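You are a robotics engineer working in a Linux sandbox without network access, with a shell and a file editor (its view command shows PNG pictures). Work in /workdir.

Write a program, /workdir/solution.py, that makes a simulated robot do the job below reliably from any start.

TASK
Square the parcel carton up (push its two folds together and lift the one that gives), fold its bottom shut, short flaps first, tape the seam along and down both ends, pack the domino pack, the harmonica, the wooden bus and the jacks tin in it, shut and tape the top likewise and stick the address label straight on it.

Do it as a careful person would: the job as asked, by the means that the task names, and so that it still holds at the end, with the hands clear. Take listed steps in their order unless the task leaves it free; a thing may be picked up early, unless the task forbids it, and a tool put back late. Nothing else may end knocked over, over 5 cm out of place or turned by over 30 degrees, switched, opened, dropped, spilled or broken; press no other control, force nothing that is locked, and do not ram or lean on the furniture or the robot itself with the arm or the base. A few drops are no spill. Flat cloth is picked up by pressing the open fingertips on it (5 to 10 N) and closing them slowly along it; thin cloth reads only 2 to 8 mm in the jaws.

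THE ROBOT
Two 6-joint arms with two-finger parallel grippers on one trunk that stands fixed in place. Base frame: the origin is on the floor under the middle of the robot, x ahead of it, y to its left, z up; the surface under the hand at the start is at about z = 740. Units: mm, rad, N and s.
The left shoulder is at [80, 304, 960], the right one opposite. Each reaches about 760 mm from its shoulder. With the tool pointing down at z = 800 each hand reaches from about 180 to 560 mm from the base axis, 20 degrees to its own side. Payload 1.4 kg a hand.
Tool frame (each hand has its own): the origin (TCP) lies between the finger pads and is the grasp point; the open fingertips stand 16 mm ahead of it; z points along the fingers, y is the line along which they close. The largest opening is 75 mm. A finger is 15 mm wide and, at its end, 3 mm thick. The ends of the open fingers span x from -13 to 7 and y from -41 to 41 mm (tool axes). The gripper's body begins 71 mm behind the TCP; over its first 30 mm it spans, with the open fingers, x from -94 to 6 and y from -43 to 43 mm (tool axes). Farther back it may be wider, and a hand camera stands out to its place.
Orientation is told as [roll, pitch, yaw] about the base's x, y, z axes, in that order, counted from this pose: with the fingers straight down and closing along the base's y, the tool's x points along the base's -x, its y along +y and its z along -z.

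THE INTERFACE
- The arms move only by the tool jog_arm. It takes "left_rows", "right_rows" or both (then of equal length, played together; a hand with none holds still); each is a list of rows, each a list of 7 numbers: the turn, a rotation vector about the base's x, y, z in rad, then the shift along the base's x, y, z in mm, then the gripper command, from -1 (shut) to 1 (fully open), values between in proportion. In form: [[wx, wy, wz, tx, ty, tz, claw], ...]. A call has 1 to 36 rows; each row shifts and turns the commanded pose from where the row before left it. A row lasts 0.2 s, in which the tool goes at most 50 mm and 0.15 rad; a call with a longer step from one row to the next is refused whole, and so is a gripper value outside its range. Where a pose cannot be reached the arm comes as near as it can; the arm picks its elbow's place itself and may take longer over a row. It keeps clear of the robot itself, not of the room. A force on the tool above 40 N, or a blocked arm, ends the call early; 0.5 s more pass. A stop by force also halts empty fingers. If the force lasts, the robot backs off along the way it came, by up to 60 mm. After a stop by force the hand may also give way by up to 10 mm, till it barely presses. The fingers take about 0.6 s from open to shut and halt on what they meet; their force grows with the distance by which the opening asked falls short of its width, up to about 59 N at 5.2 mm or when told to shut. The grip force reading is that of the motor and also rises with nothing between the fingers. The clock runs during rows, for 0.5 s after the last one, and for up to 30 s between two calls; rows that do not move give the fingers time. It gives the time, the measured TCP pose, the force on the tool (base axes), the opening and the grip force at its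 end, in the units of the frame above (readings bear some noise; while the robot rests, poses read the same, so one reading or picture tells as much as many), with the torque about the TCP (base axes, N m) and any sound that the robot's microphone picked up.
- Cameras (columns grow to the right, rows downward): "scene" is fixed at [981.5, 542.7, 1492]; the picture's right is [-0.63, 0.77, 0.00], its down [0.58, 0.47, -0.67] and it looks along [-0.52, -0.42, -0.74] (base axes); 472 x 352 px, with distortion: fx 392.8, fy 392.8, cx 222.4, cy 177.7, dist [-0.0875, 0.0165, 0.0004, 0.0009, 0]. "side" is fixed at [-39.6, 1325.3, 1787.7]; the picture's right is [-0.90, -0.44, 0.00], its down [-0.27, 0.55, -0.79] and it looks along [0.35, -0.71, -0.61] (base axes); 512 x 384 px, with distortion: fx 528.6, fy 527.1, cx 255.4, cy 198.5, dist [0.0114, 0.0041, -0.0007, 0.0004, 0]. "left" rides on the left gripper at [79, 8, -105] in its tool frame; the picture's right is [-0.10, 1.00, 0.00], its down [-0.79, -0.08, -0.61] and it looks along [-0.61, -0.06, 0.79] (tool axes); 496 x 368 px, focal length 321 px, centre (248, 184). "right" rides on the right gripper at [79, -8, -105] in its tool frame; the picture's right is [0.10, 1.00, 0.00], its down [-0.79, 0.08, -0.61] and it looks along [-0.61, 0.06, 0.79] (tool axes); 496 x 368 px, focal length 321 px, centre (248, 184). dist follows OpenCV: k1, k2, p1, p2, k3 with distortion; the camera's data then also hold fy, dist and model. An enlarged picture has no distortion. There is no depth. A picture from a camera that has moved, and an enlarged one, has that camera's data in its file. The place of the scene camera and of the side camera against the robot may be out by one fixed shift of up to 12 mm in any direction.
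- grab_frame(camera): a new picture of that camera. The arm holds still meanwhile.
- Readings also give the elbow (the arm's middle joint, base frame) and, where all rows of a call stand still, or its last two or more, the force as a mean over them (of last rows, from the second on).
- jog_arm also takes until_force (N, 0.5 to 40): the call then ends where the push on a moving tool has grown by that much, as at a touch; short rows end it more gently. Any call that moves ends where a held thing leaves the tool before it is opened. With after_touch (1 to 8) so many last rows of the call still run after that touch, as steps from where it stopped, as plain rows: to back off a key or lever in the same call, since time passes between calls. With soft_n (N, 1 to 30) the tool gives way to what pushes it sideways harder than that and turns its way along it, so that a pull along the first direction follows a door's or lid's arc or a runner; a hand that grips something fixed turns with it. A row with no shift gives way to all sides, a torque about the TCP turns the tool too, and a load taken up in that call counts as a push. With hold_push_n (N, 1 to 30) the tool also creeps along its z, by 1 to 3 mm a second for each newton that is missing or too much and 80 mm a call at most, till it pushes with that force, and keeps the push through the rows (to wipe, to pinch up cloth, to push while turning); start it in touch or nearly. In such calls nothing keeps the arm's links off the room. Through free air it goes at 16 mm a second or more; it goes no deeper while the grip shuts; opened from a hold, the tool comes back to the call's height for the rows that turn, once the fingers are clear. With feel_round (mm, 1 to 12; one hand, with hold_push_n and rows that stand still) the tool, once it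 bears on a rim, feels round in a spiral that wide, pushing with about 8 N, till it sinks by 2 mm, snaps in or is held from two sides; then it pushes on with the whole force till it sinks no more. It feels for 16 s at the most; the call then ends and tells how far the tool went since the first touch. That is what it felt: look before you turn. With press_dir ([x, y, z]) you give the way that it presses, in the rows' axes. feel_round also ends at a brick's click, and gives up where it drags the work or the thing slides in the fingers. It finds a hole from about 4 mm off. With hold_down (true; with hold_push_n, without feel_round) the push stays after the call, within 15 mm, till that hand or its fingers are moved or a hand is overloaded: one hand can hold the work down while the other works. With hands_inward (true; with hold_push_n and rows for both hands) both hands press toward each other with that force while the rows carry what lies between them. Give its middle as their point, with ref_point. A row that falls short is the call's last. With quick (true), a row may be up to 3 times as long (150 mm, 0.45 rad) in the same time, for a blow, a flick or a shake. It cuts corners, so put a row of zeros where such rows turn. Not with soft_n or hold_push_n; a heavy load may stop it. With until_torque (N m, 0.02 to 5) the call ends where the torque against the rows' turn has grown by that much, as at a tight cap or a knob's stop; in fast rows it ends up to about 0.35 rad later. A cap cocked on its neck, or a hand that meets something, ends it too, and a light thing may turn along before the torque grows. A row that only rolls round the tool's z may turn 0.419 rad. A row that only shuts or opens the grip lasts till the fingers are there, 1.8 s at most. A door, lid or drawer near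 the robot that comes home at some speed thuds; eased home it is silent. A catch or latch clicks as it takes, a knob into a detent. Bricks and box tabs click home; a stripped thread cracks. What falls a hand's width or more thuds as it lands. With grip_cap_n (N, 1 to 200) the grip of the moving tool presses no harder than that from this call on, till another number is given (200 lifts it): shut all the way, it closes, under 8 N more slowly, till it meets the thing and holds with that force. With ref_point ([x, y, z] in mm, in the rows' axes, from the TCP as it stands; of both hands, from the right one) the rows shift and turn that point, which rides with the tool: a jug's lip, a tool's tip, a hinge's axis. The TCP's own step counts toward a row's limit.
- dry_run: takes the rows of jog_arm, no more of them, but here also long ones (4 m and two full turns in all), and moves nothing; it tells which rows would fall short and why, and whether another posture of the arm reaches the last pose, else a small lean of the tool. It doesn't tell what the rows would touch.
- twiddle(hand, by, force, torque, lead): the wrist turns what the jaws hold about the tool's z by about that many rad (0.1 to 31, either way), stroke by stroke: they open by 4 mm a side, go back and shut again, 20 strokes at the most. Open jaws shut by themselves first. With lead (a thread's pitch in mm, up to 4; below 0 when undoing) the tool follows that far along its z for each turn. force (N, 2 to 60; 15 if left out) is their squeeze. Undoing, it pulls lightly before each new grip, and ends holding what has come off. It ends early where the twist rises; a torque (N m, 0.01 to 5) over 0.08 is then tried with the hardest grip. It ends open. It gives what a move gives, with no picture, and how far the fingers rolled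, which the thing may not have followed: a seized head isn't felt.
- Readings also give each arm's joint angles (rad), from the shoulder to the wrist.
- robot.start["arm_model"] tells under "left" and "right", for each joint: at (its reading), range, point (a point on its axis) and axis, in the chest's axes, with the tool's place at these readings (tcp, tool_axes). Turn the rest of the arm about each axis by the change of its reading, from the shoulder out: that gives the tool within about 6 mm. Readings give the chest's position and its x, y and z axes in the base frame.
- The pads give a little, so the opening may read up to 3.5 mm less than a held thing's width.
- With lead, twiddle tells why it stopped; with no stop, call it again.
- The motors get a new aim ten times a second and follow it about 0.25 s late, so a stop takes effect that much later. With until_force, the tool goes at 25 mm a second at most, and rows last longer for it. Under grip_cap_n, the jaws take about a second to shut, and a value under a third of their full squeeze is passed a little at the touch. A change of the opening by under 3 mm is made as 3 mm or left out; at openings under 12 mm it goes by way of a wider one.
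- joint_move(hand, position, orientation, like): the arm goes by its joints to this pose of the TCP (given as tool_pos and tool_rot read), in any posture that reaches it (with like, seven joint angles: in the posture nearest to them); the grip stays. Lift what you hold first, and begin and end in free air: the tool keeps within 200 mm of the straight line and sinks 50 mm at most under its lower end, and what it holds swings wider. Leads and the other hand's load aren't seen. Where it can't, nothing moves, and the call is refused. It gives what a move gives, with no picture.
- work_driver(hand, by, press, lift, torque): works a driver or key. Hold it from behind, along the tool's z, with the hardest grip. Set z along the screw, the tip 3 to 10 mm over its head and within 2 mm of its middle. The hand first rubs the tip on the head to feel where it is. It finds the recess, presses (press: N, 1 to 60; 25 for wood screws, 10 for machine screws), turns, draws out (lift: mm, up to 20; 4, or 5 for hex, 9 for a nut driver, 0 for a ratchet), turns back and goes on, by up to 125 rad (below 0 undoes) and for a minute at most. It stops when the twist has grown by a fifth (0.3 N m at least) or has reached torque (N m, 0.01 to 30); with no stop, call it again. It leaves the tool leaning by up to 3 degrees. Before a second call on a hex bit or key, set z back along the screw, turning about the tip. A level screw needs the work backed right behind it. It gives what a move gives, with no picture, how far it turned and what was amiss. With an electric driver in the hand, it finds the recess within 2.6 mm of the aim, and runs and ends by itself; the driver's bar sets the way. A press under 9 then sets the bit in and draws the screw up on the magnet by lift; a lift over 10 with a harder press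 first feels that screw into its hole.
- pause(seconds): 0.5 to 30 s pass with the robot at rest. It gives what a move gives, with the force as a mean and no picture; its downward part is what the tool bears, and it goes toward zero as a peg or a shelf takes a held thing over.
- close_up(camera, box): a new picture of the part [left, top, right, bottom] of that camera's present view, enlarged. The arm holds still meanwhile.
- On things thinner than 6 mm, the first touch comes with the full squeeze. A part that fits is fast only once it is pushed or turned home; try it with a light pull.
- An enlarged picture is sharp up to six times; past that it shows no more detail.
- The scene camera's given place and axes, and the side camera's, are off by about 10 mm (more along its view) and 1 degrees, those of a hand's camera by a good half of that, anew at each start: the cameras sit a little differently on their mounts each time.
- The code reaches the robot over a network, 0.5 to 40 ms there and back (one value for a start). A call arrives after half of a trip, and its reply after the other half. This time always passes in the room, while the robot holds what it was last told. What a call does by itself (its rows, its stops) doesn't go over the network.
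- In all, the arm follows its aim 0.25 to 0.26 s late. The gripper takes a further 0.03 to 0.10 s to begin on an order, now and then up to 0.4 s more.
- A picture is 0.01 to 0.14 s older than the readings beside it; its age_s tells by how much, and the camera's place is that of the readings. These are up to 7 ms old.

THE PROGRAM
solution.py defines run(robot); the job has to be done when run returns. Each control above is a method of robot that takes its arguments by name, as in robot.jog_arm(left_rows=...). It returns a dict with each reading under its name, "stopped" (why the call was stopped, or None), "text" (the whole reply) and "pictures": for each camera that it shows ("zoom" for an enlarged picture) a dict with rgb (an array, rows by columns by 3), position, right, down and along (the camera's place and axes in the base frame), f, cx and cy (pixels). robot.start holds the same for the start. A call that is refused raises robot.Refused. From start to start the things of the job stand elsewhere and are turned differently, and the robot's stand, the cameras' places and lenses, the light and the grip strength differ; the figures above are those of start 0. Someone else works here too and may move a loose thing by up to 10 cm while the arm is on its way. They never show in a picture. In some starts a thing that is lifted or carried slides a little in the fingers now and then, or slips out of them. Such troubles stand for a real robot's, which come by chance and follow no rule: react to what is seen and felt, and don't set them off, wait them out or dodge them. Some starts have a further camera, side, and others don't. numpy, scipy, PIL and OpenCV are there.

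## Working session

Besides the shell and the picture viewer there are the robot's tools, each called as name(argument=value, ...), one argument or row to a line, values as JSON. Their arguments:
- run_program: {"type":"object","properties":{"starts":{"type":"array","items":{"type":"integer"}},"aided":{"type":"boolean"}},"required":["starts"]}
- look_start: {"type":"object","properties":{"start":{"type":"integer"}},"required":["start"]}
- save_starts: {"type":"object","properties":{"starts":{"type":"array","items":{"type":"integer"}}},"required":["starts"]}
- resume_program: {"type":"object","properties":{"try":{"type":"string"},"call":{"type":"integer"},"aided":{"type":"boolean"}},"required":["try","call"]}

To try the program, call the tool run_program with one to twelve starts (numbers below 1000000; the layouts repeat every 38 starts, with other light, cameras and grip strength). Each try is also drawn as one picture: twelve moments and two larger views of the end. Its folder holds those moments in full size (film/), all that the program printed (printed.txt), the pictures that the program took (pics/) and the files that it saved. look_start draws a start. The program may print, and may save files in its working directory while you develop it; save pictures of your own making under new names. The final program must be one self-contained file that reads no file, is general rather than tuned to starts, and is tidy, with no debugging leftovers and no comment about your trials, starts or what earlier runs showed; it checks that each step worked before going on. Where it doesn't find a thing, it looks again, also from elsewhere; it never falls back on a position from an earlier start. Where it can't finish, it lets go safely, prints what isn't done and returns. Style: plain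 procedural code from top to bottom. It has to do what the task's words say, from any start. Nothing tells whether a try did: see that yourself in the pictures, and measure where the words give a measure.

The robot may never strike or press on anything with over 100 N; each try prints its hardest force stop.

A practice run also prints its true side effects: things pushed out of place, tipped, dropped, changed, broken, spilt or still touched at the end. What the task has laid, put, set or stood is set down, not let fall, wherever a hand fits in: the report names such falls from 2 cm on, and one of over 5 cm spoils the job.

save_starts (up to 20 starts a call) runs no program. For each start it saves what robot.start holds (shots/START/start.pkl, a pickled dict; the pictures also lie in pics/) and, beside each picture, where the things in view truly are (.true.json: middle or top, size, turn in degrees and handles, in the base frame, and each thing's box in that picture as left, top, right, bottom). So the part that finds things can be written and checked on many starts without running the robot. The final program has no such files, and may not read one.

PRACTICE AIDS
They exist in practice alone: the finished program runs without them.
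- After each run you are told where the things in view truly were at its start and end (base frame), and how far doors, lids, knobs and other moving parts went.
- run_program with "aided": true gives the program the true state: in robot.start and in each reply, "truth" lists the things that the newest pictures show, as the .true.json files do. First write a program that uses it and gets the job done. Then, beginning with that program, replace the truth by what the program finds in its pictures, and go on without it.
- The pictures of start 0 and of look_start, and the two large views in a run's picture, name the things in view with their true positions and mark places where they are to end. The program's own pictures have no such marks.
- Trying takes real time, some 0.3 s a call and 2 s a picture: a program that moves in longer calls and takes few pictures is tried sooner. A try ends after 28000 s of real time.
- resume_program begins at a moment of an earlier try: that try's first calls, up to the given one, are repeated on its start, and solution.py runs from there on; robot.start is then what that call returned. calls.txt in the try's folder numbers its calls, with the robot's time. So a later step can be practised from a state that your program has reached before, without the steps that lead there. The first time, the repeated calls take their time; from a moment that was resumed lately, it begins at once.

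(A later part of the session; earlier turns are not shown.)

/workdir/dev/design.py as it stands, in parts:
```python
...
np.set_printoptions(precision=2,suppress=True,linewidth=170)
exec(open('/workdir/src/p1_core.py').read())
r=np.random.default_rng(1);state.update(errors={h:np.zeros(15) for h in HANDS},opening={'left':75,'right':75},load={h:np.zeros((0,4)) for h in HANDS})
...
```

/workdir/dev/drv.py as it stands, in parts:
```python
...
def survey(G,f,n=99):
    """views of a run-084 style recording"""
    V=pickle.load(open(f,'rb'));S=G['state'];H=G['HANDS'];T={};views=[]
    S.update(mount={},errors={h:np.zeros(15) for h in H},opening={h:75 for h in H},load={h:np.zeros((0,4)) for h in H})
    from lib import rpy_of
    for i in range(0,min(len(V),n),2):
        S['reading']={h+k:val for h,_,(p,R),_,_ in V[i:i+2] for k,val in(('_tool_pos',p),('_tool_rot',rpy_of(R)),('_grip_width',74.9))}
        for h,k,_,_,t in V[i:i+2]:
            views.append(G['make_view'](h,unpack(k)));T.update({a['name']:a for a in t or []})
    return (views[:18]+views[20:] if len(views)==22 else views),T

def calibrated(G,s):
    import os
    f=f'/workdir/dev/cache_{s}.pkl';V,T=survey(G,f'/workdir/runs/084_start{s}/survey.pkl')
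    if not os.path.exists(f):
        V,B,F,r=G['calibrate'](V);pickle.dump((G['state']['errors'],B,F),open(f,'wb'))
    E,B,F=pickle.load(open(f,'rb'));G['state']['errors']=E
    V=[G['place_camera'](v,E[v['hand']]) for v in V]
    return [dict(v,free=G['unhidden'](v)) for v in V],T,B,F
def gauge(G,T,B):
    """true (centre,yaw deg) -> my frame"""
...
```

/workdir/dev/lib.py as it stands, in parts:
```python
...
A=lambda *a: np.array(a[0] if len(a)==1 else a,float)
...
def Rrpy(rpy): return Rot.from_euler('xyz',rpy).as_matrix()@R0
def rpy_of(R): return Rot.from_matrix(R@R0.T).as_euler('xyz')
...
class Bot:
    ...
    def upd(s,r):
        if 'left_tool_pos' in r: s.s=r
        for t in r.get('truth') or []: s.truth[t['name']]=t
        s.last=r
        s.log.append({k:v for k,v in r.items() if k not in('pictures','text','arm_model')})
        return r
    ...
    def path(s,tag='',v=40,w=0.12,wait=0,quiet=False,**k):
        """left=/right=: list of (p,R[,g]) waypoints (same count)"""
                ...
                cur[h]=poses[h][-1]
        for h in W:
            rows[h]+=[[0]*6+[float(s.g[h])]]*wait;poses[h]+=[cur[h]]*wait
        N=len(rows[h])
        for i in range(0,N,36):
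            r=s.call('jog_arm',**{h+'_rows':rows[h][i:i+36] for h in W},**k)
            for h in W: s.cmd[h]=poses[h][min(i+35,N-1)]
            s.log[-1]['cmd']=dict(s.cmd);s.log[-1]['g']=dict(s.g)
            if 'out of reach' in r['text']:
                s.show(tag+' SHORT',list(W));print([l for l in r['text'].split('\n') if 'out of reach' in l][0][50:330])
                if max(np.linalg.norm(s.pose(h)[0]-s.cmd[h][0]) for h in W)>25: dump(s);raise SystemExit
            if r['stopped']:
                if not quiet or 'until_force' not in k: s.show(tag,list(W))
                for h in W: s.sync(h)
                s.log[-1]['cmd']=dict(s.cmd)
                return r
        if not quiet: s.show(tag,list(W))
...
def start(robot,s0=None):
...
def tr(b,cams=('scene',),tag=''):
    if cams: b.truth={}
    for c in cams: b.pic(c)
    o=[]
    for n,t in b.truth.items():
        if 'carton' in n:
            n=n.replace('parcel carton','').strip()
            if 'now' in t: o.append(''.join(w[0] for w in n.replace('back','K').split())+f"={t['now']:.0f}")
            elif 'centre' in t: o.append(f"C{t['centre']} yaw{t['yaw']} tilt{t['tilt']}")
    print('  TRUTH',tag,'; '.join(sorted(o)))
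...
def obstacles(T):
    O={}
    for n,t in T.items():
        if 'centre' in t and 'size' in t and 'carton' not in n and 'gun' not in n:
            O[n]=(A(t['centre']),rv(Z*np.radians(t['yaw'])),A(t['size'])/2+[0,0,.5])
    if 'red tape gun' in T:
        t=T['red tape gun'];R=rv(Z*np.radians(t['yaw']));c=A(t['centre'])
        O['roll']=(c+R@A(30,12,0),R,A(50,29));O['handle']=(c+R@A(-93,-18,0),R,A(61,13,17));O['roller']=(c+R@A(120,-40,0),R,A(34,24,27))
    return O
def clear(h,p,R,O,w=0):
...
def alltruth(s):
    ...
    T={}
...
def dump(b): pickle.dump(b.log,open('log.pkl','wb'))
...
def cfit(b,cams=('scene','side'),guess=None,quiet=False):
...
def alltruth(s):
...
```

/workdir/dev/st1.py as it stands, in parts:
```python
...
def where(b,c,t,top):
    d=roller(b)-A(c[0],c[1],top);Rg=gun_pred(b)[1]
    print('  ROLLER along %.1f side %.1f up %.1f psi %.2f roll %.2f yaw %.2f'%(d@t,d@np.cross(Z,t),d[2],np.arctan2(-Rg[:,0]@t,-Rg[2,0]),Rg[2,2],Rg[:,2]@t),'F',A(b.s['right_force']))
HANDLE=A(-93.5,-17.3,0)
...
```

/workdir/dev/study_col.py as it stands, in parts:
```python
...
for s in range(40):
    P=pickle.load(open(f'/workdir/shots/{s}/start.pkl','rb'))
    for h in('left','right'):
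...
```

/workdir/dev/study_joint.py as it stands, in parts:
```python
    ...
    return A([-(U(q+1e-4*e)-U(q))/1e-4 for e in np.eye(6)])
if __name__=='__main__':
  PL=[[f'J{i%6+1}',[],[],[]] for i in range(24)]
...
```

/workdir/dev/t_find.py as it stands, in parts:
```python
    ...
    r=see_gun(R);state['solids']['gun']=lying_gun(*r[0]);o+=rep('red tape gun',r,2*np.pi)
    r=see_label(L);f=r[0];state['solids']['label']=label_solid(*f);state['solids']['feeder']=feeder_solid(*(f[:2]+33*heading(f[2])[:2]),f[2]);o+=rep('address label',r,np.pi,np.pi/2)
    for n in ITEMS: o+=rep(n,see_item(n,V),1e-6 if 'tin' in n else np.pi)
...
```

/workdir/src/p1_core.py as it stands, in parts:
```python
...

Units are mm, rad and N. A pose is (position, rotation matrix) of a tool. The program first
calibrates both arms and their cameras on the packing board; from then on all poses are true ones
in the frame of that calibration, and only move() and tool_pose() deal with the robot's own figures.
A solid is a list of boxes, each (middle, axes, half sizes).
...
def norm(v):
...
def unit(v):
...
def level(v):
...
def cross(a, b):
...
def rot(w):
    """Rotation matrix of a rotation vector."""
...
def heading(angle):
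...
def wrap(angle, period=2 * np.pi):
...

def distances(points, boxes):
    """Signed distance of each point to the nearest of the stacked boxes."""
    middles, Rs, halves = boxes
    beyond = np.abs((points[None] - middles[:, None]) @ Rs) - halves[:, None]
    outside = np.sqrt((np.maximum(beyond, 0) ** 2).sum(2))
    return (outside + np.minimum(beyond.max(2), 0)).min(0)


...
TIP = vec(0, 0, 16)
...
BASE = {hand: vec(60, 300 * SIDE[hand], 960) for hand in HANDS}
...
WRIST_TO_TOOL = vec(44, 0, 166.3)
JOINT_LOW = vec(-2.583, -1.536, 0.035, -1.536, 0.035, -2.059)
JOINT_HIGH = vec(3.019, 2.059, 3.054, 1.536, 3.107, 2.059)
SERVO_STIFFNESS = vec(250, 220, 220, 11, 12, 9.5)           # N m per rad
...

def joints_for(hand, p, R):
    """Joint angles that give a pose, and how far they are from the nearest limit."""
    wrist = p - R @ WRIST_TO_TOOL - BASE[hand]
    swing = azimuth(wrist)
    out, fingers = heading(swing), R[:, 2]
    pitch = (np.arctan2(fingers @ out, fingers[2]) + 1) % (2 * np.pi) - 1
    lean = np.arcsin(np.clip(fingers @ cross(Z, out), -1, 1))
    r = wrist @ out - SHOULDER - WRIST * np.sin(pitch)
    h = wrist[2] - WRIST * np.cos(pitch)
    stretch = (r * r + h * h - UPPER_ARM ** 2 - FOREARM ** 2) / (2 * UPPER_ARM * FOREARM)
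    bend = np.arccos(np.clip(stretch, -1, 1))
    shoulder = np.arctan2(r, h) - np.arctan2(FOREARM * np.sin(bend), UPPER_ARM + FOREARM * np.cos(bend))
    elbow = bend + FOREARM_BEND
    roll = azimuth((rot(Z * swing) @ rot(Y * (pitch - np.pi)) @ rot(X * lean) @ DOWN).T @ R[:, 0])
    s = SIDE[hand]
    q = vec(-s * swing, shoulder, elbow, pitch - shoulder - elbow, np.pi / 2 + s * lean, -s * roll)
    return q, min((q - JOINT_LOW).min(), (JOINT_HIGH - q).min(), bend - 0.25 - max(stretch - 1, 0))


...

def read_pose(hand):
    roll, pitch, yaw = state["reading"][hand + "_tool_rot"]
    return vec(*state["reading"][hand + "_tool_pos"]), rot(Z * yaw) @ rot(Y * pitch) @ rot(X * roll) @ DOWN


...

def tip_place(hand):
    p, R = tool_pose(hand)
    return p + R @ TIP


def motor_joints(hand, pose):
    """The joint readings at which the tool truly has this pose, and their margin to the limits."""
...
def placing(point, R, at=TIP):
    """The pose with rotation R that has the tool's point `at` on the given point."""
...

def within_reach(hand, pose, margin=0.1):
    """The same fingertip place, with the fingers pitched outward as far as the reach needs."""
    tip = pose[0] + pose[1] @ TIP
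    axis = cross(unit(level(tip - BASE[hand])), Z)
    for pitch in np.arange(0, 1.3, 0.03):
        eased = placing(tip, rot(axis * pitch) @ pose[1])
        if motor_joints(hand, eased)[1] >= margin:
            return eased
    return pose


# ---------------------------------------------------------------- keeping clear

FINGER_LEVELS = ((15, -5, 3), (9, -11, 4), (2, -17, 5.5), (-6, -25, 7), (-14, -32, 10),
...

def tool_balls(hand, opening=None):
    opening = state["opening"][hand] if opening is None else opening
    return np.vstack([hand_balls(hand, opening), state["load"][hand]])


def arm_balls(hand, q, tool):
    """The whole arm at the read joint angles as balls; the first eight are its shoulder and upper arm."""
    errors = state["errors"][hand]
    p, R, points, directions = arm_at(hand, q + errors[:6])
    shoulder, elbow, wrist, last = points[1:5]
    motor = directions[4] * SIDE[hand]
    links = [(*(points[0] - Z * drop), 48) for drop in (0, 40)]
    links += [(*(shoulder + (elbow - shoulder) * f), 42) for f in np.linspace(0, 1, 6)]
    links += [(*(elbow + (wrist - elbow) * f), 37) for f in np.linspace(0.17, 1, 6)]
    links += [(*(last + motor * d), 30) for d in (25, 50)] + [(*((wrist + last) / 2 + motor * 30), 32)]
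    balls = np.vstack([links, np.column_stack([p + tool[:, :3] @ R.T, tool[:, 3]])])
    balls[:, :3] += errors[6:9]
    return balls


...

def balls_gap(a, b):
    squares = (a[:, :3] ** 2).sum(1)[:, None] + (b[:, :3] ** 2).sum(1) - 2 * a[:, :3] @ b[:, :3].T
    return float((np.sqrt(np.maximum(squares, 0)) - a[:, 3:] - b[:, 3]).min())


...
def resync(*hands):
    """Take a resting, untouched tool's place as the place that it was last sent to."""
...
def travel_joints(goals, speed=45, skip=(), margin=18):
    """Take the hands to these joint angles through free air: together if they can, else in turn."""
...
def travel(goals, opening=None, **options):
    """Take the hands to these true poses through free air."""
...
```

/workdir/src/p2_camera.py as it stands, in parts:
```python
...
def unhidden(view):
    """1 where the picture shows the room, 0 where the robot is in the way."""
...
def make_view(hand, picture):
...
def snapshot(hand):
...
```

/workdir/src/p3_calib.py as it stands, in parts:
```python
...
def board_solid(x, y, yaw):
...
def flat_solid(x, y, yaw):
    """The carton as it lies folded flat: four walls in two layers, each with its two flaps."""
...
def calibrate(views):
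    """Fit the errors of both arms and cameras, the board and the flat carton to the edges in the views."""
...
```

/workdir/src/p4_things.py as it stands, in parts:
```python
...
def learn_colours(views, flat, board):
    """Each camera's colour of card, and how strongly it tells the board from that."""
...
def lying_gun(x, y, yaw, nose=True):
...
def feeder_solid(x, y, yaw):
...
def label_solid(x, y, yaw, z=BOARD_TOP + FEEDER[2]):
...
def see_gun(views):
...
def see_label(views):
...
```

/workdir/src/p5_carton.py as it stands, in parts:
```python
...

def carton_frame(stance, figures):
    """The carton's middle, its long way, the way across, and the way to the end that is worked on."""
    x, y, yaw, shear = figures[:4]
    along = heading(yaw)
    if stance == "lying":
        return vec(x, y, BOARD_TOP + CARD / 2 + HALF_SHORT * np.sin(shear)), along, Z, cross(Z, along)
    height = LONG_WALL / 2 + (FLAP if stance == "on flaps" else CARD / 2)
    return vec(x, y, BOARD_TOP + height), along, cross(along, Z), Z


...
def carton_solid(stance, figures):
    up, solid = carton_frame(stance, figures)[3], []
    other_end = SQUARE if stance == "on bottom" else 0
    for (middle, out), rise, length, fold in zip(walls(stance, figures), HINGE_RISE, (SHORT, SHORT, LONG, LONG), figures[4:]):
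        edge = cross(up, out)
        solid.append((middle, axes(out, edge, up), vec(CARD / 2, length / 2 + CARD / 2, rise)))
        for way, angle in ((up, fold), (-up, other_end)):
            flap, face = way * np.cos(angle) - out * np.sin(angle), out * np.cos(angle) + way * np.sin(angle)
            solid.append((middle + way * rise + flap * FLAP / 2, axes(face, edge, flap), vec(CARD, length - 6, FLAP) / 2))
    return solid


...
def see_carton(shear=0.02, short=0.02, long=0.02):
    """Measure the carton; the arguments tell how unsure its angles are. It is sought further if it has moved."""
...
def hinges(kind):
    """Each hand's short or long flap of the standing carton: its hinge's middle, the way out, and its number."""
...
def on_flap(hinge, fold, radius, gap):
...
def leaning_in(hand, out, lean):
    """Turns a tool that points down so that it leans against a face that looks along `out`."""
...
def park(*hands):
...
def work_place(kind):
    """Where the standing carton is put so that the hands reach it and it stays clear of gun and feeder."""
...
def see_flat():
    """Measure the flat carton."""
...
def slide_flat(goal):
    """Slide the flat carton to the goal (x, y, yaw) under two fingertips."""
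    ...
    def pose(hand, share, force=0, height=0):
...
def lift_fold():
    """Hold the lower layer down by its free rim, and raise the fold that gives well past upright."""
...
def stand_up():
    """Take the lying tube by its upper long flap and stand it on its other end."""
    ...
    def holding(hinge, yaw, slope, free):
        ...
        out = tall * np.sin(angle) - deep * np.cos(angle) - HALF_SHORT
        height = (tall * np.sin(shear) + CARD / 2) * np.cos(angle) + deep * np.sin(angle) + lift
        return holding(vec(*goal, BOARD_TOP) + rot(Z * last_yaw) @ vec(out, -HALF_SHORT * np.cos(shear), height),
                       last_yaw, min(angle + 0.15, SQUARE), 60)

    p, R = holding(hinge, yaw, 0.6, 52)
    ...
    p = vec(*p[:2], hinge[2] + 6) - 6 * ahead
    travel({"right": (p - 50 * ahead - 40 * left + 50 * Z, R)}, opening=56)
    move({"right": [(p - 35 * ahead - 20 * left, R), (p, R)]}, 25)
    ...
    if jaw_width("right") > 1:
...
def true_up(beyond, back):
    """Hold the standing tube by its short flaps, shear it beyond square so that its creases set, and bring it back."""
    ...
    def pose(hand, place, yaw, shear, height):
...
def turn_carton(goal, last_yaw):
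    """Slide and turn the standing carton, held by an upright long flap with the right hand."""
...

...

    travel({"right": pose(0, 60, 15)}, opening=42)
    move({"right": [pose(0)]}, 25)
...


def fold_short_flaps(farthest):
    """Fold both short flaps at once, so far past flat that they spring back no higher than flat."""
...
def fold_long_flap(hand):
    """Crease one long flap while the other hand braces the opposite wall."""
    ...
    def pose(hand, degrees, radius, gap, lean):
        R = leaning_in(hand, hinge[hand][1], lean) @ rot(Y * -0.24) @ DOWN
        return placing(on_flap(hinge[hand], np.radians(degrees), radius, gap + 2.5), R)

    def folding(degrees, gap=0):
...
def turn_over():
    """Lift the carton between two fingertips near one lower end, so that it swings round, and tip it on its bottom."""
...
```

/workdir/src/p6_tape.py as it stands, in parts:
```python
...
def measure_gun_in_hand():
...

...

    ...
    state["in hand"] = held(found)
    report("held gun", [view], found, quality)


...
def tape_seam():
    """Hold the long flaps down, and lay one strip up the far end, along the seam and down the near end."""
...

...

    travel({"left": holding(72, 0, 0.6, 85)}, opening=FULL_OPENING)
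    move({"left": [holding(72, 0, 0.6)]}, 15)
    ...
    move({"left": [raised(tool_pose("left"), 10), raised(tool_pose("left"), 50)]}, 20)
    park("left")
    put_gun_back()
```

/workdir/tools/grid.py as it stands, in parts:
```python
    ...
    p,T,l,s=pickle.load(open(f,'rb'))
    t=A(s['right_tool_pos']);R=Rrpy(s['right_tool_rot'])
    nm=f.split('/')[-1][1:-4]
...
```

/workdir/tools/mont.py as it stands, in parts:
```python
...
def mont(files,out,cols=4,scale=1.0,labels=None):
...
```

View /workdir/v/a.png

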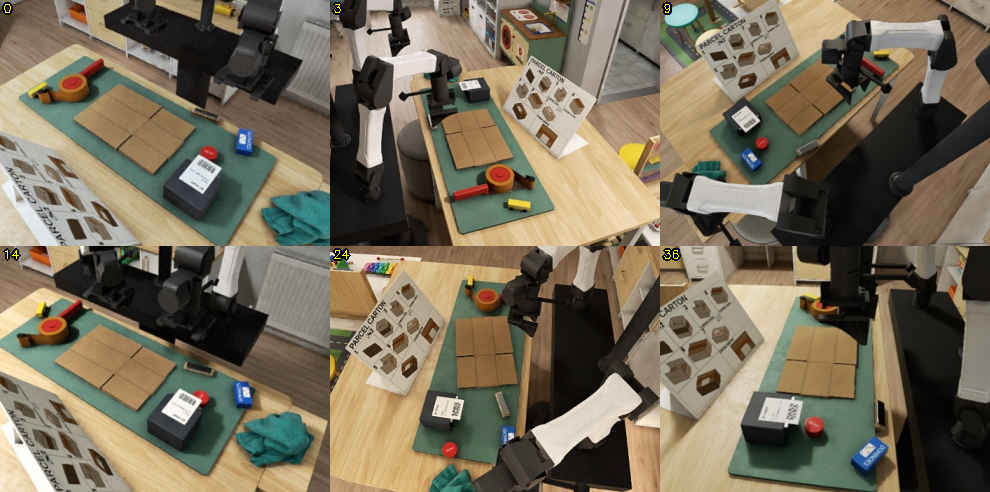

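```bash
cd /workdir; cat > src/p9_run.py <<'E'


# ---------------------------------------------------------------- the job

def begin(robot):
    state.update(robot=robot, reading=robot.start, heard="", aim={}, mount={}, colour={},
                 opening={hand: FULL_OPENING for hand in HANDS}, errors={hand: np.zeros(15) for hand in HANDS},
                 load={hand: np.zeros((0, 4)) for hand in HANDS},
                 solids={"table": [(vec(500, 0, 800), np.eye(3), vec(400, 800, 70)),
                                   (vec(700, 0, 900), np.eye(3), vec(110, 500, 200))]})
    resync(*HANDS)


def survey():
    """Calibrate on the board, and find the flat carton, the tape gun and the label."""
    views = [make_view(hand, state["reading"]["pictures"][hand]) for hand in HANDS]
    for q in SURVEY:
        travel_joints({hand: vec(*q) for hand in HANDS})
        views += [snapshot(hand) for hand in HANDS]
    views, board, flat, misfits = calibrate(views)
    views = [dict(view, free=unhidden(view)) for view in views]
    learn_colours(views, flat_solid(*flat), board_solid(*board))
    report("survey", views, (board, flat), np.median(misfits))
    x, y, _ = state["board"] = board
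    state["flat"] = flat
    state["solids"] = {"table": [(vec(x + 200, y, 640), np.eye(3), vec(410, 900, 100)), *board_solid(*board),
                                 (vec(x + 345, y, 870), np.eye(3), vec(100, 400, 130)),
                                 (vec(x, y + 630, 760), np.eye(3), vec(200, 140, 25))],
                       "carton": flat_solid(*flat)}
    state["gun"] = state["gun home"] = see_gun([view for view in views if view["hand"] == "right"])[0]
    state["solids"]["gun"] = lying_gun(*state["gun"])
    state["label"] = label = see_label([view for view in views if view["hand"] == "left"])[0]
    state["solids"]["label"] = label_solid(*label)
    state["solids"]["feeder"] = feeder_solid(*(label[:2] + 33 * heading(label[2])[:2]), label[2])


def place_flat():
    x, y, _ = state["board"]
    goal = vec(max(x, 440), y - 5, 0)
    for _ in range(3):
        error = see_flat() - goal
        if abs(error[0]) < 25 and abs(error[1]) < 15 and abs(error[2]) < 0.1:
            return
        slide_flat(goal)


def raise_tube():
    lift_fold()
    see_carton(shear=0.15)


def stand_tube():
    stand_up()
    see_carton(shear=0.1)


def square_tube():
    true_up(np.radians(132), np.radians(91))
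    see_carton(shear=0.08)


def shut_short_flaps():
    fold_short_flaps(148)
    see_carton(shear=0.04, short=0.12)


def turn_for_taping():
    turn_carton(work_place("taping"), 0.21)
    see_carton(shear=0.04, short=0.05)


def shut_long_flaps():
    for hand in HANDS[::-1]:
        fold_long_flap(hand)
        see_carton(shear=0.02, long=0.15)


def tape():
    tape_seam()
    see_carton(long=0.1)


def turn_up():
    turn_over()
    see_carton(short=0.1, long=0.1)


STEPS = (("look the table over", survey), ("lay the flat carton ready", place_flat), ("raise the fold", raise_tube),
         ("stand the carton up", stand_tube), ("square the carton", square_tube),
         ("fold the bottom's short flaps", shut_short_flaps), ("turn the carton for taping", turn_for_taping),
         ("fold the bottom's long flaps", shut_long_flaps), ("tape the bottom", tape), ("turn the carton over", turn_up))
E
cat > dev/dbg.py <<'E'
"""dev run: steps with checkpoints, reports against the truth"""
import os,sys,traceback
from drv import *
import lib
class Fake: pass
def true_carton(T):
    b=Fake();b.s={'truth':list(T.values())}
    c,R,th=lib.cfit(b,(),quiet=True);return c,R,th,b.now
def overlay(G,v,solids,col=(0,255,255)):
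    im=np.ascontiguousarray(v['rgb'][...,::-1].clip(0,255).astype('u1'))
    for s in solids:
        for m,R,h in s:
            P=m+(G['CORNERS']*h)@R.T;px,d=G['project'](v,P)
            if d.min()<15: continue
            for a in range(8):
                for k in(1,2,4):
                    if not a&k: cv2.line(im,tuple((px[a]*8).astype(int)),tuple((px[a+k]*8).astype(int)),col,1,cv2.LINE_AA,3)
    return im
def slim(v): return dict({k:x for k,x in v.items() if k not in('tints','warmth','free')},rgb=cv2.imencode('.png',v['rgb'].astype('u1'))[1])
def fat(G,v):
    v=dict(v,rgb=cv2.imdecode(v['rgb'],1).astype('f4'));return dict(v,free=G['unhidden'](v))
def main(robot,stop=None,patch=None):
    G=load();S=G['state'];D=dict(n=0,T={},all={},k=0,t=time.time(),c=time.process_time());L=open('log.txt','w');os.makedirs('ck',exist_ok=True);os.makedirs('rep',exist_ok=True)
    def log(*a): print(*a,file=L,flush=True)
    def command(name,**kw):
        r=getattr(robot,name)(**kw);D['n']+=1
        if 'left_tool_pos' in r: S['reading']=r
        if name=='jog_arm':
            D['T']={};h=[l for l in r['text'].split('\n') if 'heard' in l or 'out of reach' in l]
            log('  [%d] %s'%(D['n'],''.join(k[0] for k in kw if 'rows' in k)),*['%s %s F%s w%.1f'%(k[0],G['tip_place'](k).round(),np.round(r[k+'_force']),r[k+'_grip_width']) for k in G['HANDS'] if k+'_rows' in kw],r['stopped'] or '',*[x[:150] for x in h])
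        else:
            D['T'].update({t['name']:t for t in r.get('truth') or []});D['all'].update(D['T'])
        return r
    def report(tag,views,found,q):
        D['k']+=1;T=D['T'];o=''
        pickle.dump(dict(tag=tag,views=[slim(v) for v in views],found=found,q=q,T=T,all=D['all'],state={k:v for k,v in S.items() if k not in('robot','reading')}),open('rep/%03d_%s.pkl'%(D['n'],tag.replace(' ','_')),'wb'))
        try: o=compare(G,tag,found,T,D['all'])
        except Exception as e: o='no truth '+repr(e)[:40] if T else str(np.round(found,2))
        log('[%d] %s q%.2f %s'%(D['n'],tag,q,o))
    G.update(command=command,report=report,log=log,D=D);first=0
    if robot.start['time_s']>1:
        key=lambda r:np.r_[r['left_tool_pos'],r['right_tool_pos'],r['time_s']*.02,r['left_grip_width'],r['right_grip_width']]
        best=min((np.abs(pickle.load(open(f,'rb'))-key(robot.start)).sum(),-os.path.getmtime(f),f) for f in glob.glob('/workdir/runs/*/ck/*.key'))
        st,first,d=pickle.load(open(best[2][:-3]+'pkl','rb'));S.update(st,robot=robot,reading=robot.start);D.update(n=d['n'],all=d['all']);log('resumed',best[2],'%.1f'%best[0])
        names=[s[0] for s in G['STEPS']];first=names.index(first)
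    else: G['begin'](robot)
    if patch: patch(G)
    for name,step in G['STEPS'][first:]:
        r=S['reading'];f='ck/%03d'%D['n']
        pickle.dump(({k:v for k,v in S.items() if k not in('robot','reading')},name,D),open(f+'.pkl','wb'))
        pickle.dump(np.r_[r['left_tool_pos'],r['right_tool_pos'],r['time_s']*.02,r['left_grip_width'],r['right_grip_width']],open(f+'.key','wb'))
        log('=== [%d] %s  t=%.0f real=%.0f cpu=%.0f'%(D['n'],name,r['time_s'],time.time()-D['t'],time.process_time()-D['c']))
        if stop and stop in name: print('stopped before',name);break
        try: step()
        except Exception as e:
            log(traceback.format_exc()[-900:]);print('FAILED',name,repr(e)[:150]);break
    else: log('=== [%d] end t=%.0f real=%.0f cpu=%.0f'%(D['n'],S['reading']['time_s'],time.time()-D['t'],time.process_time()-D['c']))
def compare(G,tag,found,T,ALL):
    S=G['state'];deg=np.degrees;wrap=G['wrap']
    if tag=='survey': return 'board %s flat %s'%(found[0],found[1])
    g=gauge(G,ALL,S['board']);P=lambda c:g(dict(centre=c,yaw=0))[0];dy=g(dict(centre=[0,0,0],yaw=0))[1]
    if tag=='flat':
        c,y=g(T['parcel carton']);y+=np.pi/2;c=c-G['rot'](G['Z']*y)@G['Y']*75
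        return 'at %s %.1f err %s %.1f'%(found[:2],deg(found[2]),found[:2]-c[:2],deg(found[2]-y))
    if tag=='carton':
        c,R,th,now=true_carton(T);c=P(c);st=S['carton'][0];m=G['carton_frame'](st,found)[0];y=np.arctan2(R[1,0],R[0,0])+dy
        end='top' if st=='on bottom' else 'bottom'
        return '%s %s %.1f sh %.1f fl %s | err %s %.1f wz %.2f TRUE sh %.1f fl %s'%(st,found[:2],deg(found[2]),deg(found[3]),deg(found[4:]).round(),m-c,deg(wrap(found[2]-y,np.pi)),R[2,2],deg(th or 0),[round(now.get(n+' '+end+' flap',-99)) for n in('left','right','back','front')])
    name={'gun':'red tape gun','label':'address label'}.get(tag,tag)
    if name in T:
        c,y=g(T[name]);return 'at %s %.1f err %s %.1f tilt %d'%(found[:2],deg(found[2]),found[:2]-c[:2],deg(wrap(found[2]-y-(tag=='label')*np.pi/2,np.pi)),T[name]['tilt'])
    if tag=='held gun':
        t=T['red tape gun'];p,R=G['tool_pose']('right');m,Q=S['in hand'];c=P(t['centre']);h=P(t['handles'][0])
        return '%s %s err centre %s handle %s tilt %.1f'%(found[:3],deg(found[3:]),p+R@m-c,p+R@(m+Q@lib.A(-93.5,-17.3,0))-h,deg(np.arccos((R@Q)[2,2]))-t['tilt'])
    if tag=='roller':
        top,near=found;p,R=G['tool_pose']('right');m,Q=S['in hand'];d=p+R@(m+Q@G['ROLLER'])-top;Rg=R@Q
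        return 'along %.1f side %.1f up %.1f psi %.2f roll %.2f yaw %.2f'%(d@near,d@np.cross(G['Z'],near),d[2],np.arctan2(-Rg[:,0]@near,-Rg[2,0]),Rg[2,2],Rg[:,2]@near)
    return str(np.round(found,2))
E
cat > solution.py <<'E'
import sys;sys.path.insert(0,'/workdir/dev')
import dbg
def run(robot): dbg.main(robot,stop='tape the bottom')
E
cat > tools/lg.py <<'E'
"""python tools/lg.py RUN [starts,] [v|from-to]: logs"""
import sys,glob,re
run=sys.argv[1];st=sys.argv[2].split(',') if len(sys.argv)>2 and sys.argv[2]!='all' else None;v=sys.argv[3] if len(sys.argv)>3 else None
for f in sorted(glob.glob(f'/workdir/runs/{run}_*/log.txt'),key=lambda f:int(re.search(r'start(\d+)',f)[1])):
    s=re.search(r'start(\d+)',f)[1]
    if st and s not in st: continue
    print('#####',s);n=0
    for l in open(f):
        m=re.search(r'\[(\d+)\]',l[:12]);n=int(m[1]) if m else n
        if v and '-' in v:
            a,b=map(int,v.split('-'))
            if a<=n<=b: print(l.rstrip())
        elif v=='v' or (v and v!='v' and re.search(v,l)) or (not v and not l.startswith('  [')): print(l.rstrip())
E
cat > tools/ov.py <<'E'
"""python tools/ov.py cols scale RUN_START:CALL[:i,j] ... : views of reports with the found solid"""
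import sys;sys.path.insert(0,'/workdir/dev');sys.path.insert(0,'/workdir/tools')
from dbg import *;from mont import mont
G=load();ims=[];lab=[]
for a in sys.argv[3:]:
    a=a.split(':');r,s=a[0].split('_')
    for f in sorted(glob.glob(f'/workdir/runs/{r}_start{s}/rep/{int(a[1]):03d}_*.pkl')):
        R=pickle.load(open(f,'rb'));S=R['state'];G['state'].update(S);t=R['tag'];fd=R['found']
        for i,v in enumerate(R['views']):
            if len(a)>2 and str(i) not in a[2].split(','): continue
            v=fat(G,v);p,Q=v['tool']
            sol={'carton':lambda:G['carton_solid'](S['carton'][0],fd),'flat':lambda:G['flat_solid'](*fd),'gun':lambda:G['lying_gun'](*fd),'label':lambda:G['label_solid'](*fd),
                 'held gun':lambda:G['gun_solid'](p+Q@S['in hand'][0],Q@S['in hand'][1])}.get(t,lambda:G['item_solid'](t,*fd) if t in G['ITEMS'] else fd if isinstance(fd,list) else [])()
            ims.append(overlay(G,v,[sol] if not os.environ.get('RAW') else []));lab.append(f'{s}:{a[1]} {v["hand"]} {t} {R["q"]:.2f}')
mont(ims,'/workdir/v/a.png',int(sys.argv[1]),float(sys.argv[2]),lab)
E
for s in 0 1 7 9 14 24 30 33 36; do python - <<E
import sys;sys.path.insert(0,'dev')
from lib import *
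T=alltruth($s);print($s,T['packing board']['centre'],T['parcel carton']['yaw'],T.get('harmonica',{}).get('centre'))
E
done
```

```text
0 [518.0, 73.0, 744.0] -89.0 [328.0, 251.0, 757.0]
1 [np.float64(412.0), np.float64(78.0), 744] -90.0 [267.0, 301.0, 759.0]
7 [507.0, 94.0, 744.0] -100.0 [372.0, 359.0, 759.0]
9 [499.0, -84.0, 744.0] -91.0 [316.0, 110.0, 758.0]
14 [351.0, 45.0, 744.0] -91.0 [219.0, 308.0, 759.0]
24 [455.0, -70.0, 744.0] -77.0 [337.0, 169.0, 759.0]
30 [455.0, 30.0, 744.0] -90.0 [335.0, 315.0, 759.0]
33 [541.0, 23.0, 744.0] -92.0 [397.0, 311.0, 759.0]
36 [418.0, -73.0, 744.0] -91.0 [231.0, 165.0, 755.0]
```

```bash
cd /workdir; cat > dev/feas.py <<'E'
"""offline: run the steps with a perfect robot on the true layouts; report reach and clearance"""
import sys;sys.path.insert(0,'/workdir/dev')
from drv import *;import lib,traceback
def setup(s):
    G=load();S=G['state'];T=lib.alltruth(s);H=G['HANDS'];vec=G['vec']
    r0=pickle.load(open(f'/workdir/shots/{s}/start.pkl','rb'));r0={k:v for k,v in r0.items() if k!='pictures'}
    class Rb: start=r0;Refused=KeyError
    G['begin'](Rb);E,B,F=pickle.load(open('/workdir/dev/cache_0.pkl','rb'))
    for h in H:
        k=pickle.load(open(f'/workdir/shots/0/start.pkl','rb'))['pictures'][h];r=pickle.load(open(f'/workdir/shots/0/start.pkl','rb'))
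        p,R=vec(*r[h+'_tool_pos']),lib.Rrpy(r[h+'_tool_rot']);S['mount'][h]=R.T@(k['position']-p),R.T@G['axes'](k['right'],k['down'],k['along'])
    b=T['packing board'];c=T['parcel carton'];yaw=np.radians(c['yaw']+90);cc=vec(*c['centre'])-G['rot'](G['Z']*yaw)@G['Y']*75
    B=vec(*b['centre'][:2],np.radians(b['yaw']+90));xy=lambda n,d=0:vec(*T[n]['centre'][:2],np.radians(T[n]['yaw']+d))
    lab=xy('address label',90) if 'address label' in T else vec(B[0]+68,B[1]+310,0)
    G['furnish'](B,vec(*cc[:2],yaw),xy('red tape gun'),lab)
    S['items']={}
    for n in G['ITEMS']:
        if n in T: S['items'][n]=xy(n);S['solids'][n]=G['item_solid'](n,*xy(n))
    W={};S['reading']=dict(r0,text='',stopped=None)
    def note(k,v,what):
        if v<W.get(k,(1e9,))[0]: W[k]=(v,what)
    def command(name,**kw):
        r=S['reading']
        if name!='jog_arm': return r
        P={h:G['read_pose'](h) for h in H};n=len(next(v for k,v in kw.items() if 'rows' in k))
        for i in range(n):
            for h in H:
                if h+'_rows' in kw:
                    w=np.array(kw[h+'_rows'][i]);P[h]=P[h][0]+w[3:6],G['rot'](w[:3])@P[h][1];S['opening'][h]=o=(w[6]+1)*37.5
                    assert np.linalg.norm(w[:3])<=.15 and np.linalg.norm(w[3:6])<=50
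                    r[h+'_grip_width']=o if o>0 else S.get('width',3)
            if i%2==0 or i==n-1:
                Q={h:G['joints_for'](h,*P[h]) for h in H};Bl={h:G['arm_balls'](h,Q[h][0],G['tool_balls'](h)) for h in H}
                note('gap',G['balls_gap'](*Bl.values()),'')
                for h in H:
                    if h+'_rows' not in kw: continue
                    note('ik',Q[h][1]*100,h[0]+str(int(np.minimum(Q[h][0]-G['JOINT_LOW'],G['JOINT_HIGH']-Q[h][0]).argmin())))
                    note('trunk',(G['distances'](Bl[h][14:,:3],G['stack'](G['TRUNK']))-Bl[h][14:,3]).min(),h[0])
                    for k,sol in S['solids'].items():
                        if k not in('carton','table',S.get('touch')): note('room',(G['distances'](Bl[h][4:,:3],G['stack'](sol))-Bl[h][4:,3]).min(),h[0]+':'+k[:5])
        for h in H: r[h+'_tool_pos']=P[h][0];r[h+'_tool_rot']=lib.rpy_of(P[h][1])
        W['rows']=(W.get('rows',(0,))[0]+n,'');return r
    def see_carton(**k):
        m=G['carton_frame'](*S['carton'])[0];G['look']({h:m+G['Z']*15 for h in H},400,1.2);return S['carton'][1]
    def see_flat():
        G['look']({h:vec(*S['flat'][:2],749)+G['Y']*60*G['SIDE'][h] for h in H},360,1.0,1.2);return S['flat']
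    def find_gun():
        G['look']({'right':vec(*S['gun'][:2],749)},330,0,1.3);S['width']=22;S['touch']='gun';return S['gun']
    G.update(command=command,report=lambda *a:0,snapshot=lambda h:None,see_carton=see_carton,see_flat=see_flat,find_gun=find_gun,measure_gun_in_hand=lambda:0)
    return G,S,W,T
def go(s,patch=None,last=99):
    G,S,W,T=setup(s);o=f"{s} {S['board'][:2].round()}";t=time.time()
    if patch: patch(G)
    for name,step in G['STEPS'][1:last]:
        W.clear();S['width']=3;S['touch']=None
        try: step()
        except RuntimeError as e: o+=f'\n   FAIL {name}: {e} @{traceback.extract_tb(e.__traceback__)[2].name}';break
        bad=[f'{k} {v:.0f}{w}' for k,(v,w) in W.items() if v<dict(ik=3,gap=30,trunk=10,room=5,rows=0)[k]]
        if bad: o+=f' | {step.__name__}: '+' '.join(bad)
    return o+' %.0fs'%(time.time()-t)
if __name__=='__main__':
    from multiprocessing import Pool
    for o in Pool(2).imap(go,[int(a) for a in sys.argv[1:]] or range(38)): print(o,flush=True)
E
python - <<'E'
import re
s=open('/workdir/src/p9_run.py').read()
a=s.index('    x, y, _ = state["board"] = board');b=s.index('def place_flat')
s=s[:a]+'''    state.update(board=board, solids={})
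    furnish(board, flat, see_gun([view for view in views if view["hand"] == "right"])[0],
            see_label([view for view in views if view["hand"] == "left"])[0])


'''+s[b:]
s=s.replace('def survey():','''def furnish(board, flat, gun, label):
    """Note what stands on the table; all beyond the board's far edge and its left end is kept clear of."""
    x, y, _ = board
    state.update({"board": board, "flat": flat, "gun": gun, "gun home": gun, "label": label})
    state["solids"] = {"table": [(vec(x + 200, y, 640), np.eye(3), vec(410, 900, 100)), *board_solid(*board)],
                       "beyond": [(vec(x + 345, y, 870), np.eye(3), vec(100, 400, 130)),
                                  (vec(x, y + 660, 760), np.eye(3), vec(200, 140, 25))],
                       "carton": flat_solid(*flat), "gun": lying_gun(*gun), "label": label_solid(*label),
                       "feeder": feeder_solid(*(label[:2] + 33 * heading(label[2])[:2]), label[2])}


def survey():''')
open('/workdir/src/p9_run.py','w').write(s)
E
export OMP_NUM_THREADS=1 OPENBLAS_NUM_THREADS=1; timeout 500 python dev/feas.py 30 0 14 33 2>&1 | tail -30
```

```text
30 [455.  30.]
   FAIL fold the bottom's long flaps: the right hand cannot reach [ 426. -213.  965.] @fold_long_flap 4s
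0 [518.  73.] | turn_for_taping: ik 0r3
   FAIL tape the bottom: there is no free way for the left hand @tape_seam 5s
14 [351.  45.] | raise_tube: room -21r:gun
   FAIL fold the bottom's long flaps: the right hand cannot reach [ 426. -203.  965.] @fold_long_flap 5s
33 [541.  23.]
   FAIL fold the bottom's long flaps: the right hand cannot reach [ 452. -213.  965.] @fold_long_flap 4s
```

```bash
cd /workdir; export OMP_NUM_THREADS=1 OPENBLAS_NUM_THREADS=1; cat > /tmp/a.py <<'E'
import sys;sys.path.insert(0,'/workdir/dev')
from feas import *
np.set_printoptions(precision=2)
G,S,W,T=setup(30);globals().update(G)
for c in((405,-95),(405,-40),(430,-95),(430,0),(380,-95)):
  for yaw in(0,.1,.21):
    state['carton']='on flaps',vec(*c,yaw,SQUARE,SQUARE,SQUARE,0,0);hinge=hinges('long');o=''
    for hand in HANDS:
      for lean,r,gap in((1.35,46,25),(1.25,-9,25)):
        R = leaning_in(hand, hinge[hand][1], lean) @ rot(Y * -0.24) @ DOWN
        q,m=joints_for(hand,*placing(on_flap(hinge[hand], 0, r, gap + 2.5), R));o+=f' {hand[0]} {m:.2f} {q[3:]}'
    print(c,yaw,o)
E
python /tmp/a.py
```

```text
(405, -95) 0  l 0.55 [-0.62  0.59  1.18] l 0.61 [-0.57  0.64  1.05] r 0.18 [0.77 0.21 0.  ] r 0.28 [0.58 0.31 0.02]
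(405, -95) 0.1  l 0.67 [-0.74  0.71  1.26] l 0.70 [-0.72  0.75  1.14] r 0.19 [ 1.22  0.22 -0.36] r 0.28 [ 0.92  0.31 -0.24]
(405, -95) 0.21  l 0.57 [-0.83  0.86  1.33] l 0.57 [-0.85  0.9   1.23] r -0.09 [ 1.63  0.26 -0.67] r 0.26 [ 1.27  0.34 -0.49]
(405, -40) 0  l 0.41 [-0.48  0.45  1.05] l 0.48 [-0.42  0.52  0.89] r 0.24 [0.04 0.27 0.62] r 0.33 [0.05 0.36 0.48]
(405, -40) 0.1  l 0.52 [-0.64  0.55  1.16] l 0.58 [-0.61  0.61  1.02] r 0.19 [0.47 0.23 0.29] r 0.29 [0.39 0.33 0.23]
(405, -40) 0.21  l 0.52 [-0.77  0.69  1.25] l 0.51 [-0.78  0.74  1.13] r 0.18 [ 1.02  0.21 -0.13] r 0.28 [ 0.8   0.31 -0.07]
(430, -95) 0  l 0.53 [-0.56  0.57  1.17] l 0.59 [-0.51  0.62  1.03] r 0.18 [0.73 0.22 0.07] r 0.28 [0.58 0.31 0.07]
(430, -95) 0.1  l 0.65 [-0.69  0.69  1.25] l 0.70 [-0.66  0.73  1.13] r 0.19 [ 1.22  0.22 -0.31] r 0.28 [ 0.94  0.31 -0.2 ]
(430, -95) 0.21  l 0.67 [-0.8   0.83  1.32] l 0.67 [-0.8   0.87  1.22] r -0.14 [ 1.68  0.26 -0.64] r 0.21 [ 1.32  0.33 -0.46]
(430, 0) 0  l 0.32 [-0.25  0.35  0.88] l 0.39 [-0.18  0.43  0.71] r 0.32 [-0.25  0.35  0.88] r 0.39 [-0.18  0.43  0.71]
(430, 0) 0.1  l 0.41 [-0.48  0.44  1.04] l 0.47 [-0.42  0.51  0.88] r 0.24 [0.07 0.28 0.66] r 0.33 [0.12 0.37 0.51]
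(430, 0) 0.21  l 0.52 [-0.65  0.56  1.16] l 0.58 [-0.63  0.62  1.02] r 0.19 [0.56 0.23 0.31] r 0.29 [0.51 0.33 0.23]
(380, -95) 0  l 0.57 [-0.67  0.61  1.2 ] l 0.62 [-0.64  0.66  1.06] r 0.18 [ 0.82  0.21 -0.08] r 0.28 [ 0.6   0.31 -0.03]
(380, -95) 0.1  l 0.60 [-0.78  0.73  1.27] l 0.59 [-0.78  0.78  1.16] r 0.19 [ 1.23  0.23 -0.42] r 0.28 [ 0.92  0.32 -0.28]
(380, -95) 0.21  l 0.48 [-0.87  0.89  1.34] l 0.47 [-0.9   0.93  1.25] r -0.05 [ 1.59  0.27 -0.71] r 0.30 [ 1.24  0.34 -0.52]
```

```bash
cd /workdir; export OMP_NUM_THREADS=1 OPENBLAS_NUM_THREADS=1; python - <<'E'
s=open('src/p1_core.py').read()
a=s.index('def within_reach');b=s.index('# ---------------------------------------------------------------- keeping clear')
s=s[:a]+'''def within_reach(hand, pose, margin=0.1):
    """The same fingertip place, with the fingers turned as little as the reach needs."""
    tip = pose[0] + pose[1] @ TIP
    out = unit(level(tip - BASE[hand]))
    for angle in np.arange(0, 1.3, 0.03):
        for axis in (cross(out, Z), out / 2, -out / 2, Z / 2, -Z / 2):
            eased = placing(tip, rot(axis * angle) @ pose[1])
            if motor_joints(hand, eased)[1] >= margin:
                return eased
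    return pose


'''+s[b:]
open('src/p1_core.py','w').write(s)
s=open('src/p5_carton.py').read()
s=s.replace('''        return placing(on_flap(hinge[hand], np.radians(degrees), radius, gap + 2.5), R)
''','''        return within_reach(hand, placing(on_flap(hinge[hand], np.radians(degrees), radius, gap + 2.5), R))
''')
s=s.replace('''    travel({"right": (p - 50 * ahead''','''    park("left")
    travel({"right": (p - 50 * ahead''')
s=s.replace('''    travel({"right": pose(0, 60, 15)}''','''    park("left")
    travel({"right": pose(0, 60, 15)}''')
open('src/p5_carton.py','w').write(s)
s=open('src/p6_tape.py').read()
s=s.replace('''    travel({"left": holding(72, 0, 0.6, 85)}''','''    park("right")
    travel({"left": holding(72, 0, 0.6, 85)}''')
open('src/p6_tape.py','w').write(s)
E
timeout 560 python dev/feas.py 2>&1 | tail -70
```

```text
0 [518.  73.] | turn_for_taping: ik 0r3
   FAIL tape the bottom: the right hand cannot reach [ 530.  -27. 1068.] @tape_seam 6s
1 [412.  78.] | raise_tube: room -6r:gun | tape: gap 8 ik -5r3 9s
2 [420. -70.]
   FAIL raise the fold: there is no free way for the left and the right hand @see_carton 7s
3 [506.  -6.]
   FAIL tape the bottom: the right hand cannot reach [ 526.  -65. 1068.] @tape_seam 6s
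4 [455.  30.]
   FAIL tape the bottom: the right hand cannot reach [ 526.  -65. 1068.] @tape_seam 6s
5 [488.  37.]
   FAIL tape the bottom: the right hand cannot reach [ 526.  -63. 1068.] @tape_seam 6s
6 [511.  28.]
   FAIL tape the bottom: the right hand cannot reach [ 526.  -65. 1068.] @tape_seam 6s
7 [507.  94.] | turn_for_taping: ik -0r3 | tape: gap 8 ik -3r3 8s
8 [458. -68.] | raise_tube: room -17l:harmo
   FAIL tape the bottom: the right hand cannot reach [ 526.  -65. 1068.] @tape_seam 6s
9 [499. -84.]
   FAIL tape the bottom: the right hand cannot reach [ 526.  -65. 1068.] @tape_seam 5s
10 [467.  84.] | turn_for_taping: ik 2r3 | tape: gap 8 ik -4r3 7s
11 [455. -81.] | turn_for_taping: ik 2r3
   FAIL tape the bottom: the right hand cannot reach [ 526.  -65. 1068.] @tape_seam 5s
12 [419.  79.] | raise_tube: trunk 10l | tape: gap 8 ik -4r3 8s
13 [505.  30.]
   FAIL tape the bottom: the right hand cannot reach [ 526.  -65. 1068.] @tape_seam 6s
14 [351.  45.] | raise_tube: room -21r:gun
   FAIL tape the bottom: there is no free way for the right hand @tape_seam 6s
15 [508.  79.] | tape: gap 8 ik -4r3 8s
16 [505. -70.]
   FAIL tape the bottom: the right hand cannot reach [ 526.  -65. 1068.] @tape_seam 5s
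17 [509. -33.]
   FAIL tape the bottom: the right hand cannot reach [ 526.  -65. 1068.] @tape_seam 6s
18 [405. -70.] | raise_tube: room -11r:gun
   FAIL tape the bottom: the right hand cannot reach [ 526.  -65. 1068.] @tape_seam 6s
19 [ 456. -111.]
   FAIL tape the bottom: the right hand cannot reach [ 526.  -65. 1068.] @tape_seam 5s
20 [410.  39.] | raise_tube: room -10r:gun
   FAIL tape the bottom: the right hand cannot reach [ 526.  -61. 1068.] @tape_seam 7s
21 [410.  84.] | raise_tube: room -5r:gun | turn_for_taping: ik 2r3 | tape: gap 8 ik -4r3 9s
22 [460. -10.]
   FAIL tape the bottom: the right hand cannot reach [ 526.  -65. 1068.] @tape_seam 6s
23 [ 455. -120.] | raise_tube: room 4l:harmo
   FAIL tape the bottom: the right hand cannot reach [ 526.  -65. 1068.] @tape_seam 5s
24 [455. -70.]
   FAIL tape the bottom: the right hand cannot reach [ 526.  -65. 1068.] @tape_seam 6s
25 [452. -13.]
   FAIL tape the bottom: the right hand cannot reach [ 526.  -65. 1068.] @tape_seam 6s
26 [456. -20.]
   FAIL tape the bottom: the right hand cannot reach [ 526.  -65. 1068.] @tape_seam 6s
27 [ 496. -107.]
   FAIL tape the bottom: the right hand cannot reach [ 526.  -65. 1068.] @tape_seam 5s
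28 [505. -20.]
   FAIL tape the bottom: the right hand cannot reach [ 526.  -65. 1068.] @tape_seam 6s
29 [401. -73.] | raise_tube: room -11r:gun
   FAIL tape the bottom: the right hand cannot reach [ 526.  -65. 1068.] @tape_seam 6s
30 [455.  30.]
   FAIL tape the bottom: the right hand cannot reach [ 526.  -65. 1068.] @tape_seam 6s
31 [405.  80.] | raise_tube: room 0r:gun | tape: gap 8 ik -4r3 8s
32 [463.  96.] | tape: gap 8 ik -3r3 8s
33 [541.  23.]
   FAIL tape the bottom: the right hand cannot reach [ 530.  -68. 1058.] @tape_seam 6s
34 [516. -71.]
   FAIL tape the bottom: the right hand cannot reach [ 526.  -65. 1067.] @tape_seam 5s
35 [403. -80.] | raise_tube: room -11r:gun | turn_for_taping: ik 2r3
   FAIL tape the bottom: the right hand cannot reach [ 526.  -65. 1068.] @tape_seam 6s
36 [418. -73.]
   FAIL raise the fold: there is no free way for the left and the right hand @see_carton 7s
37 [406.  -9.] | raise_tube: room -12r:gun
   FAIL tape the bottom: the right hand cannot reach [ 526.  -65. 1068.] @tape_seam 6s
```

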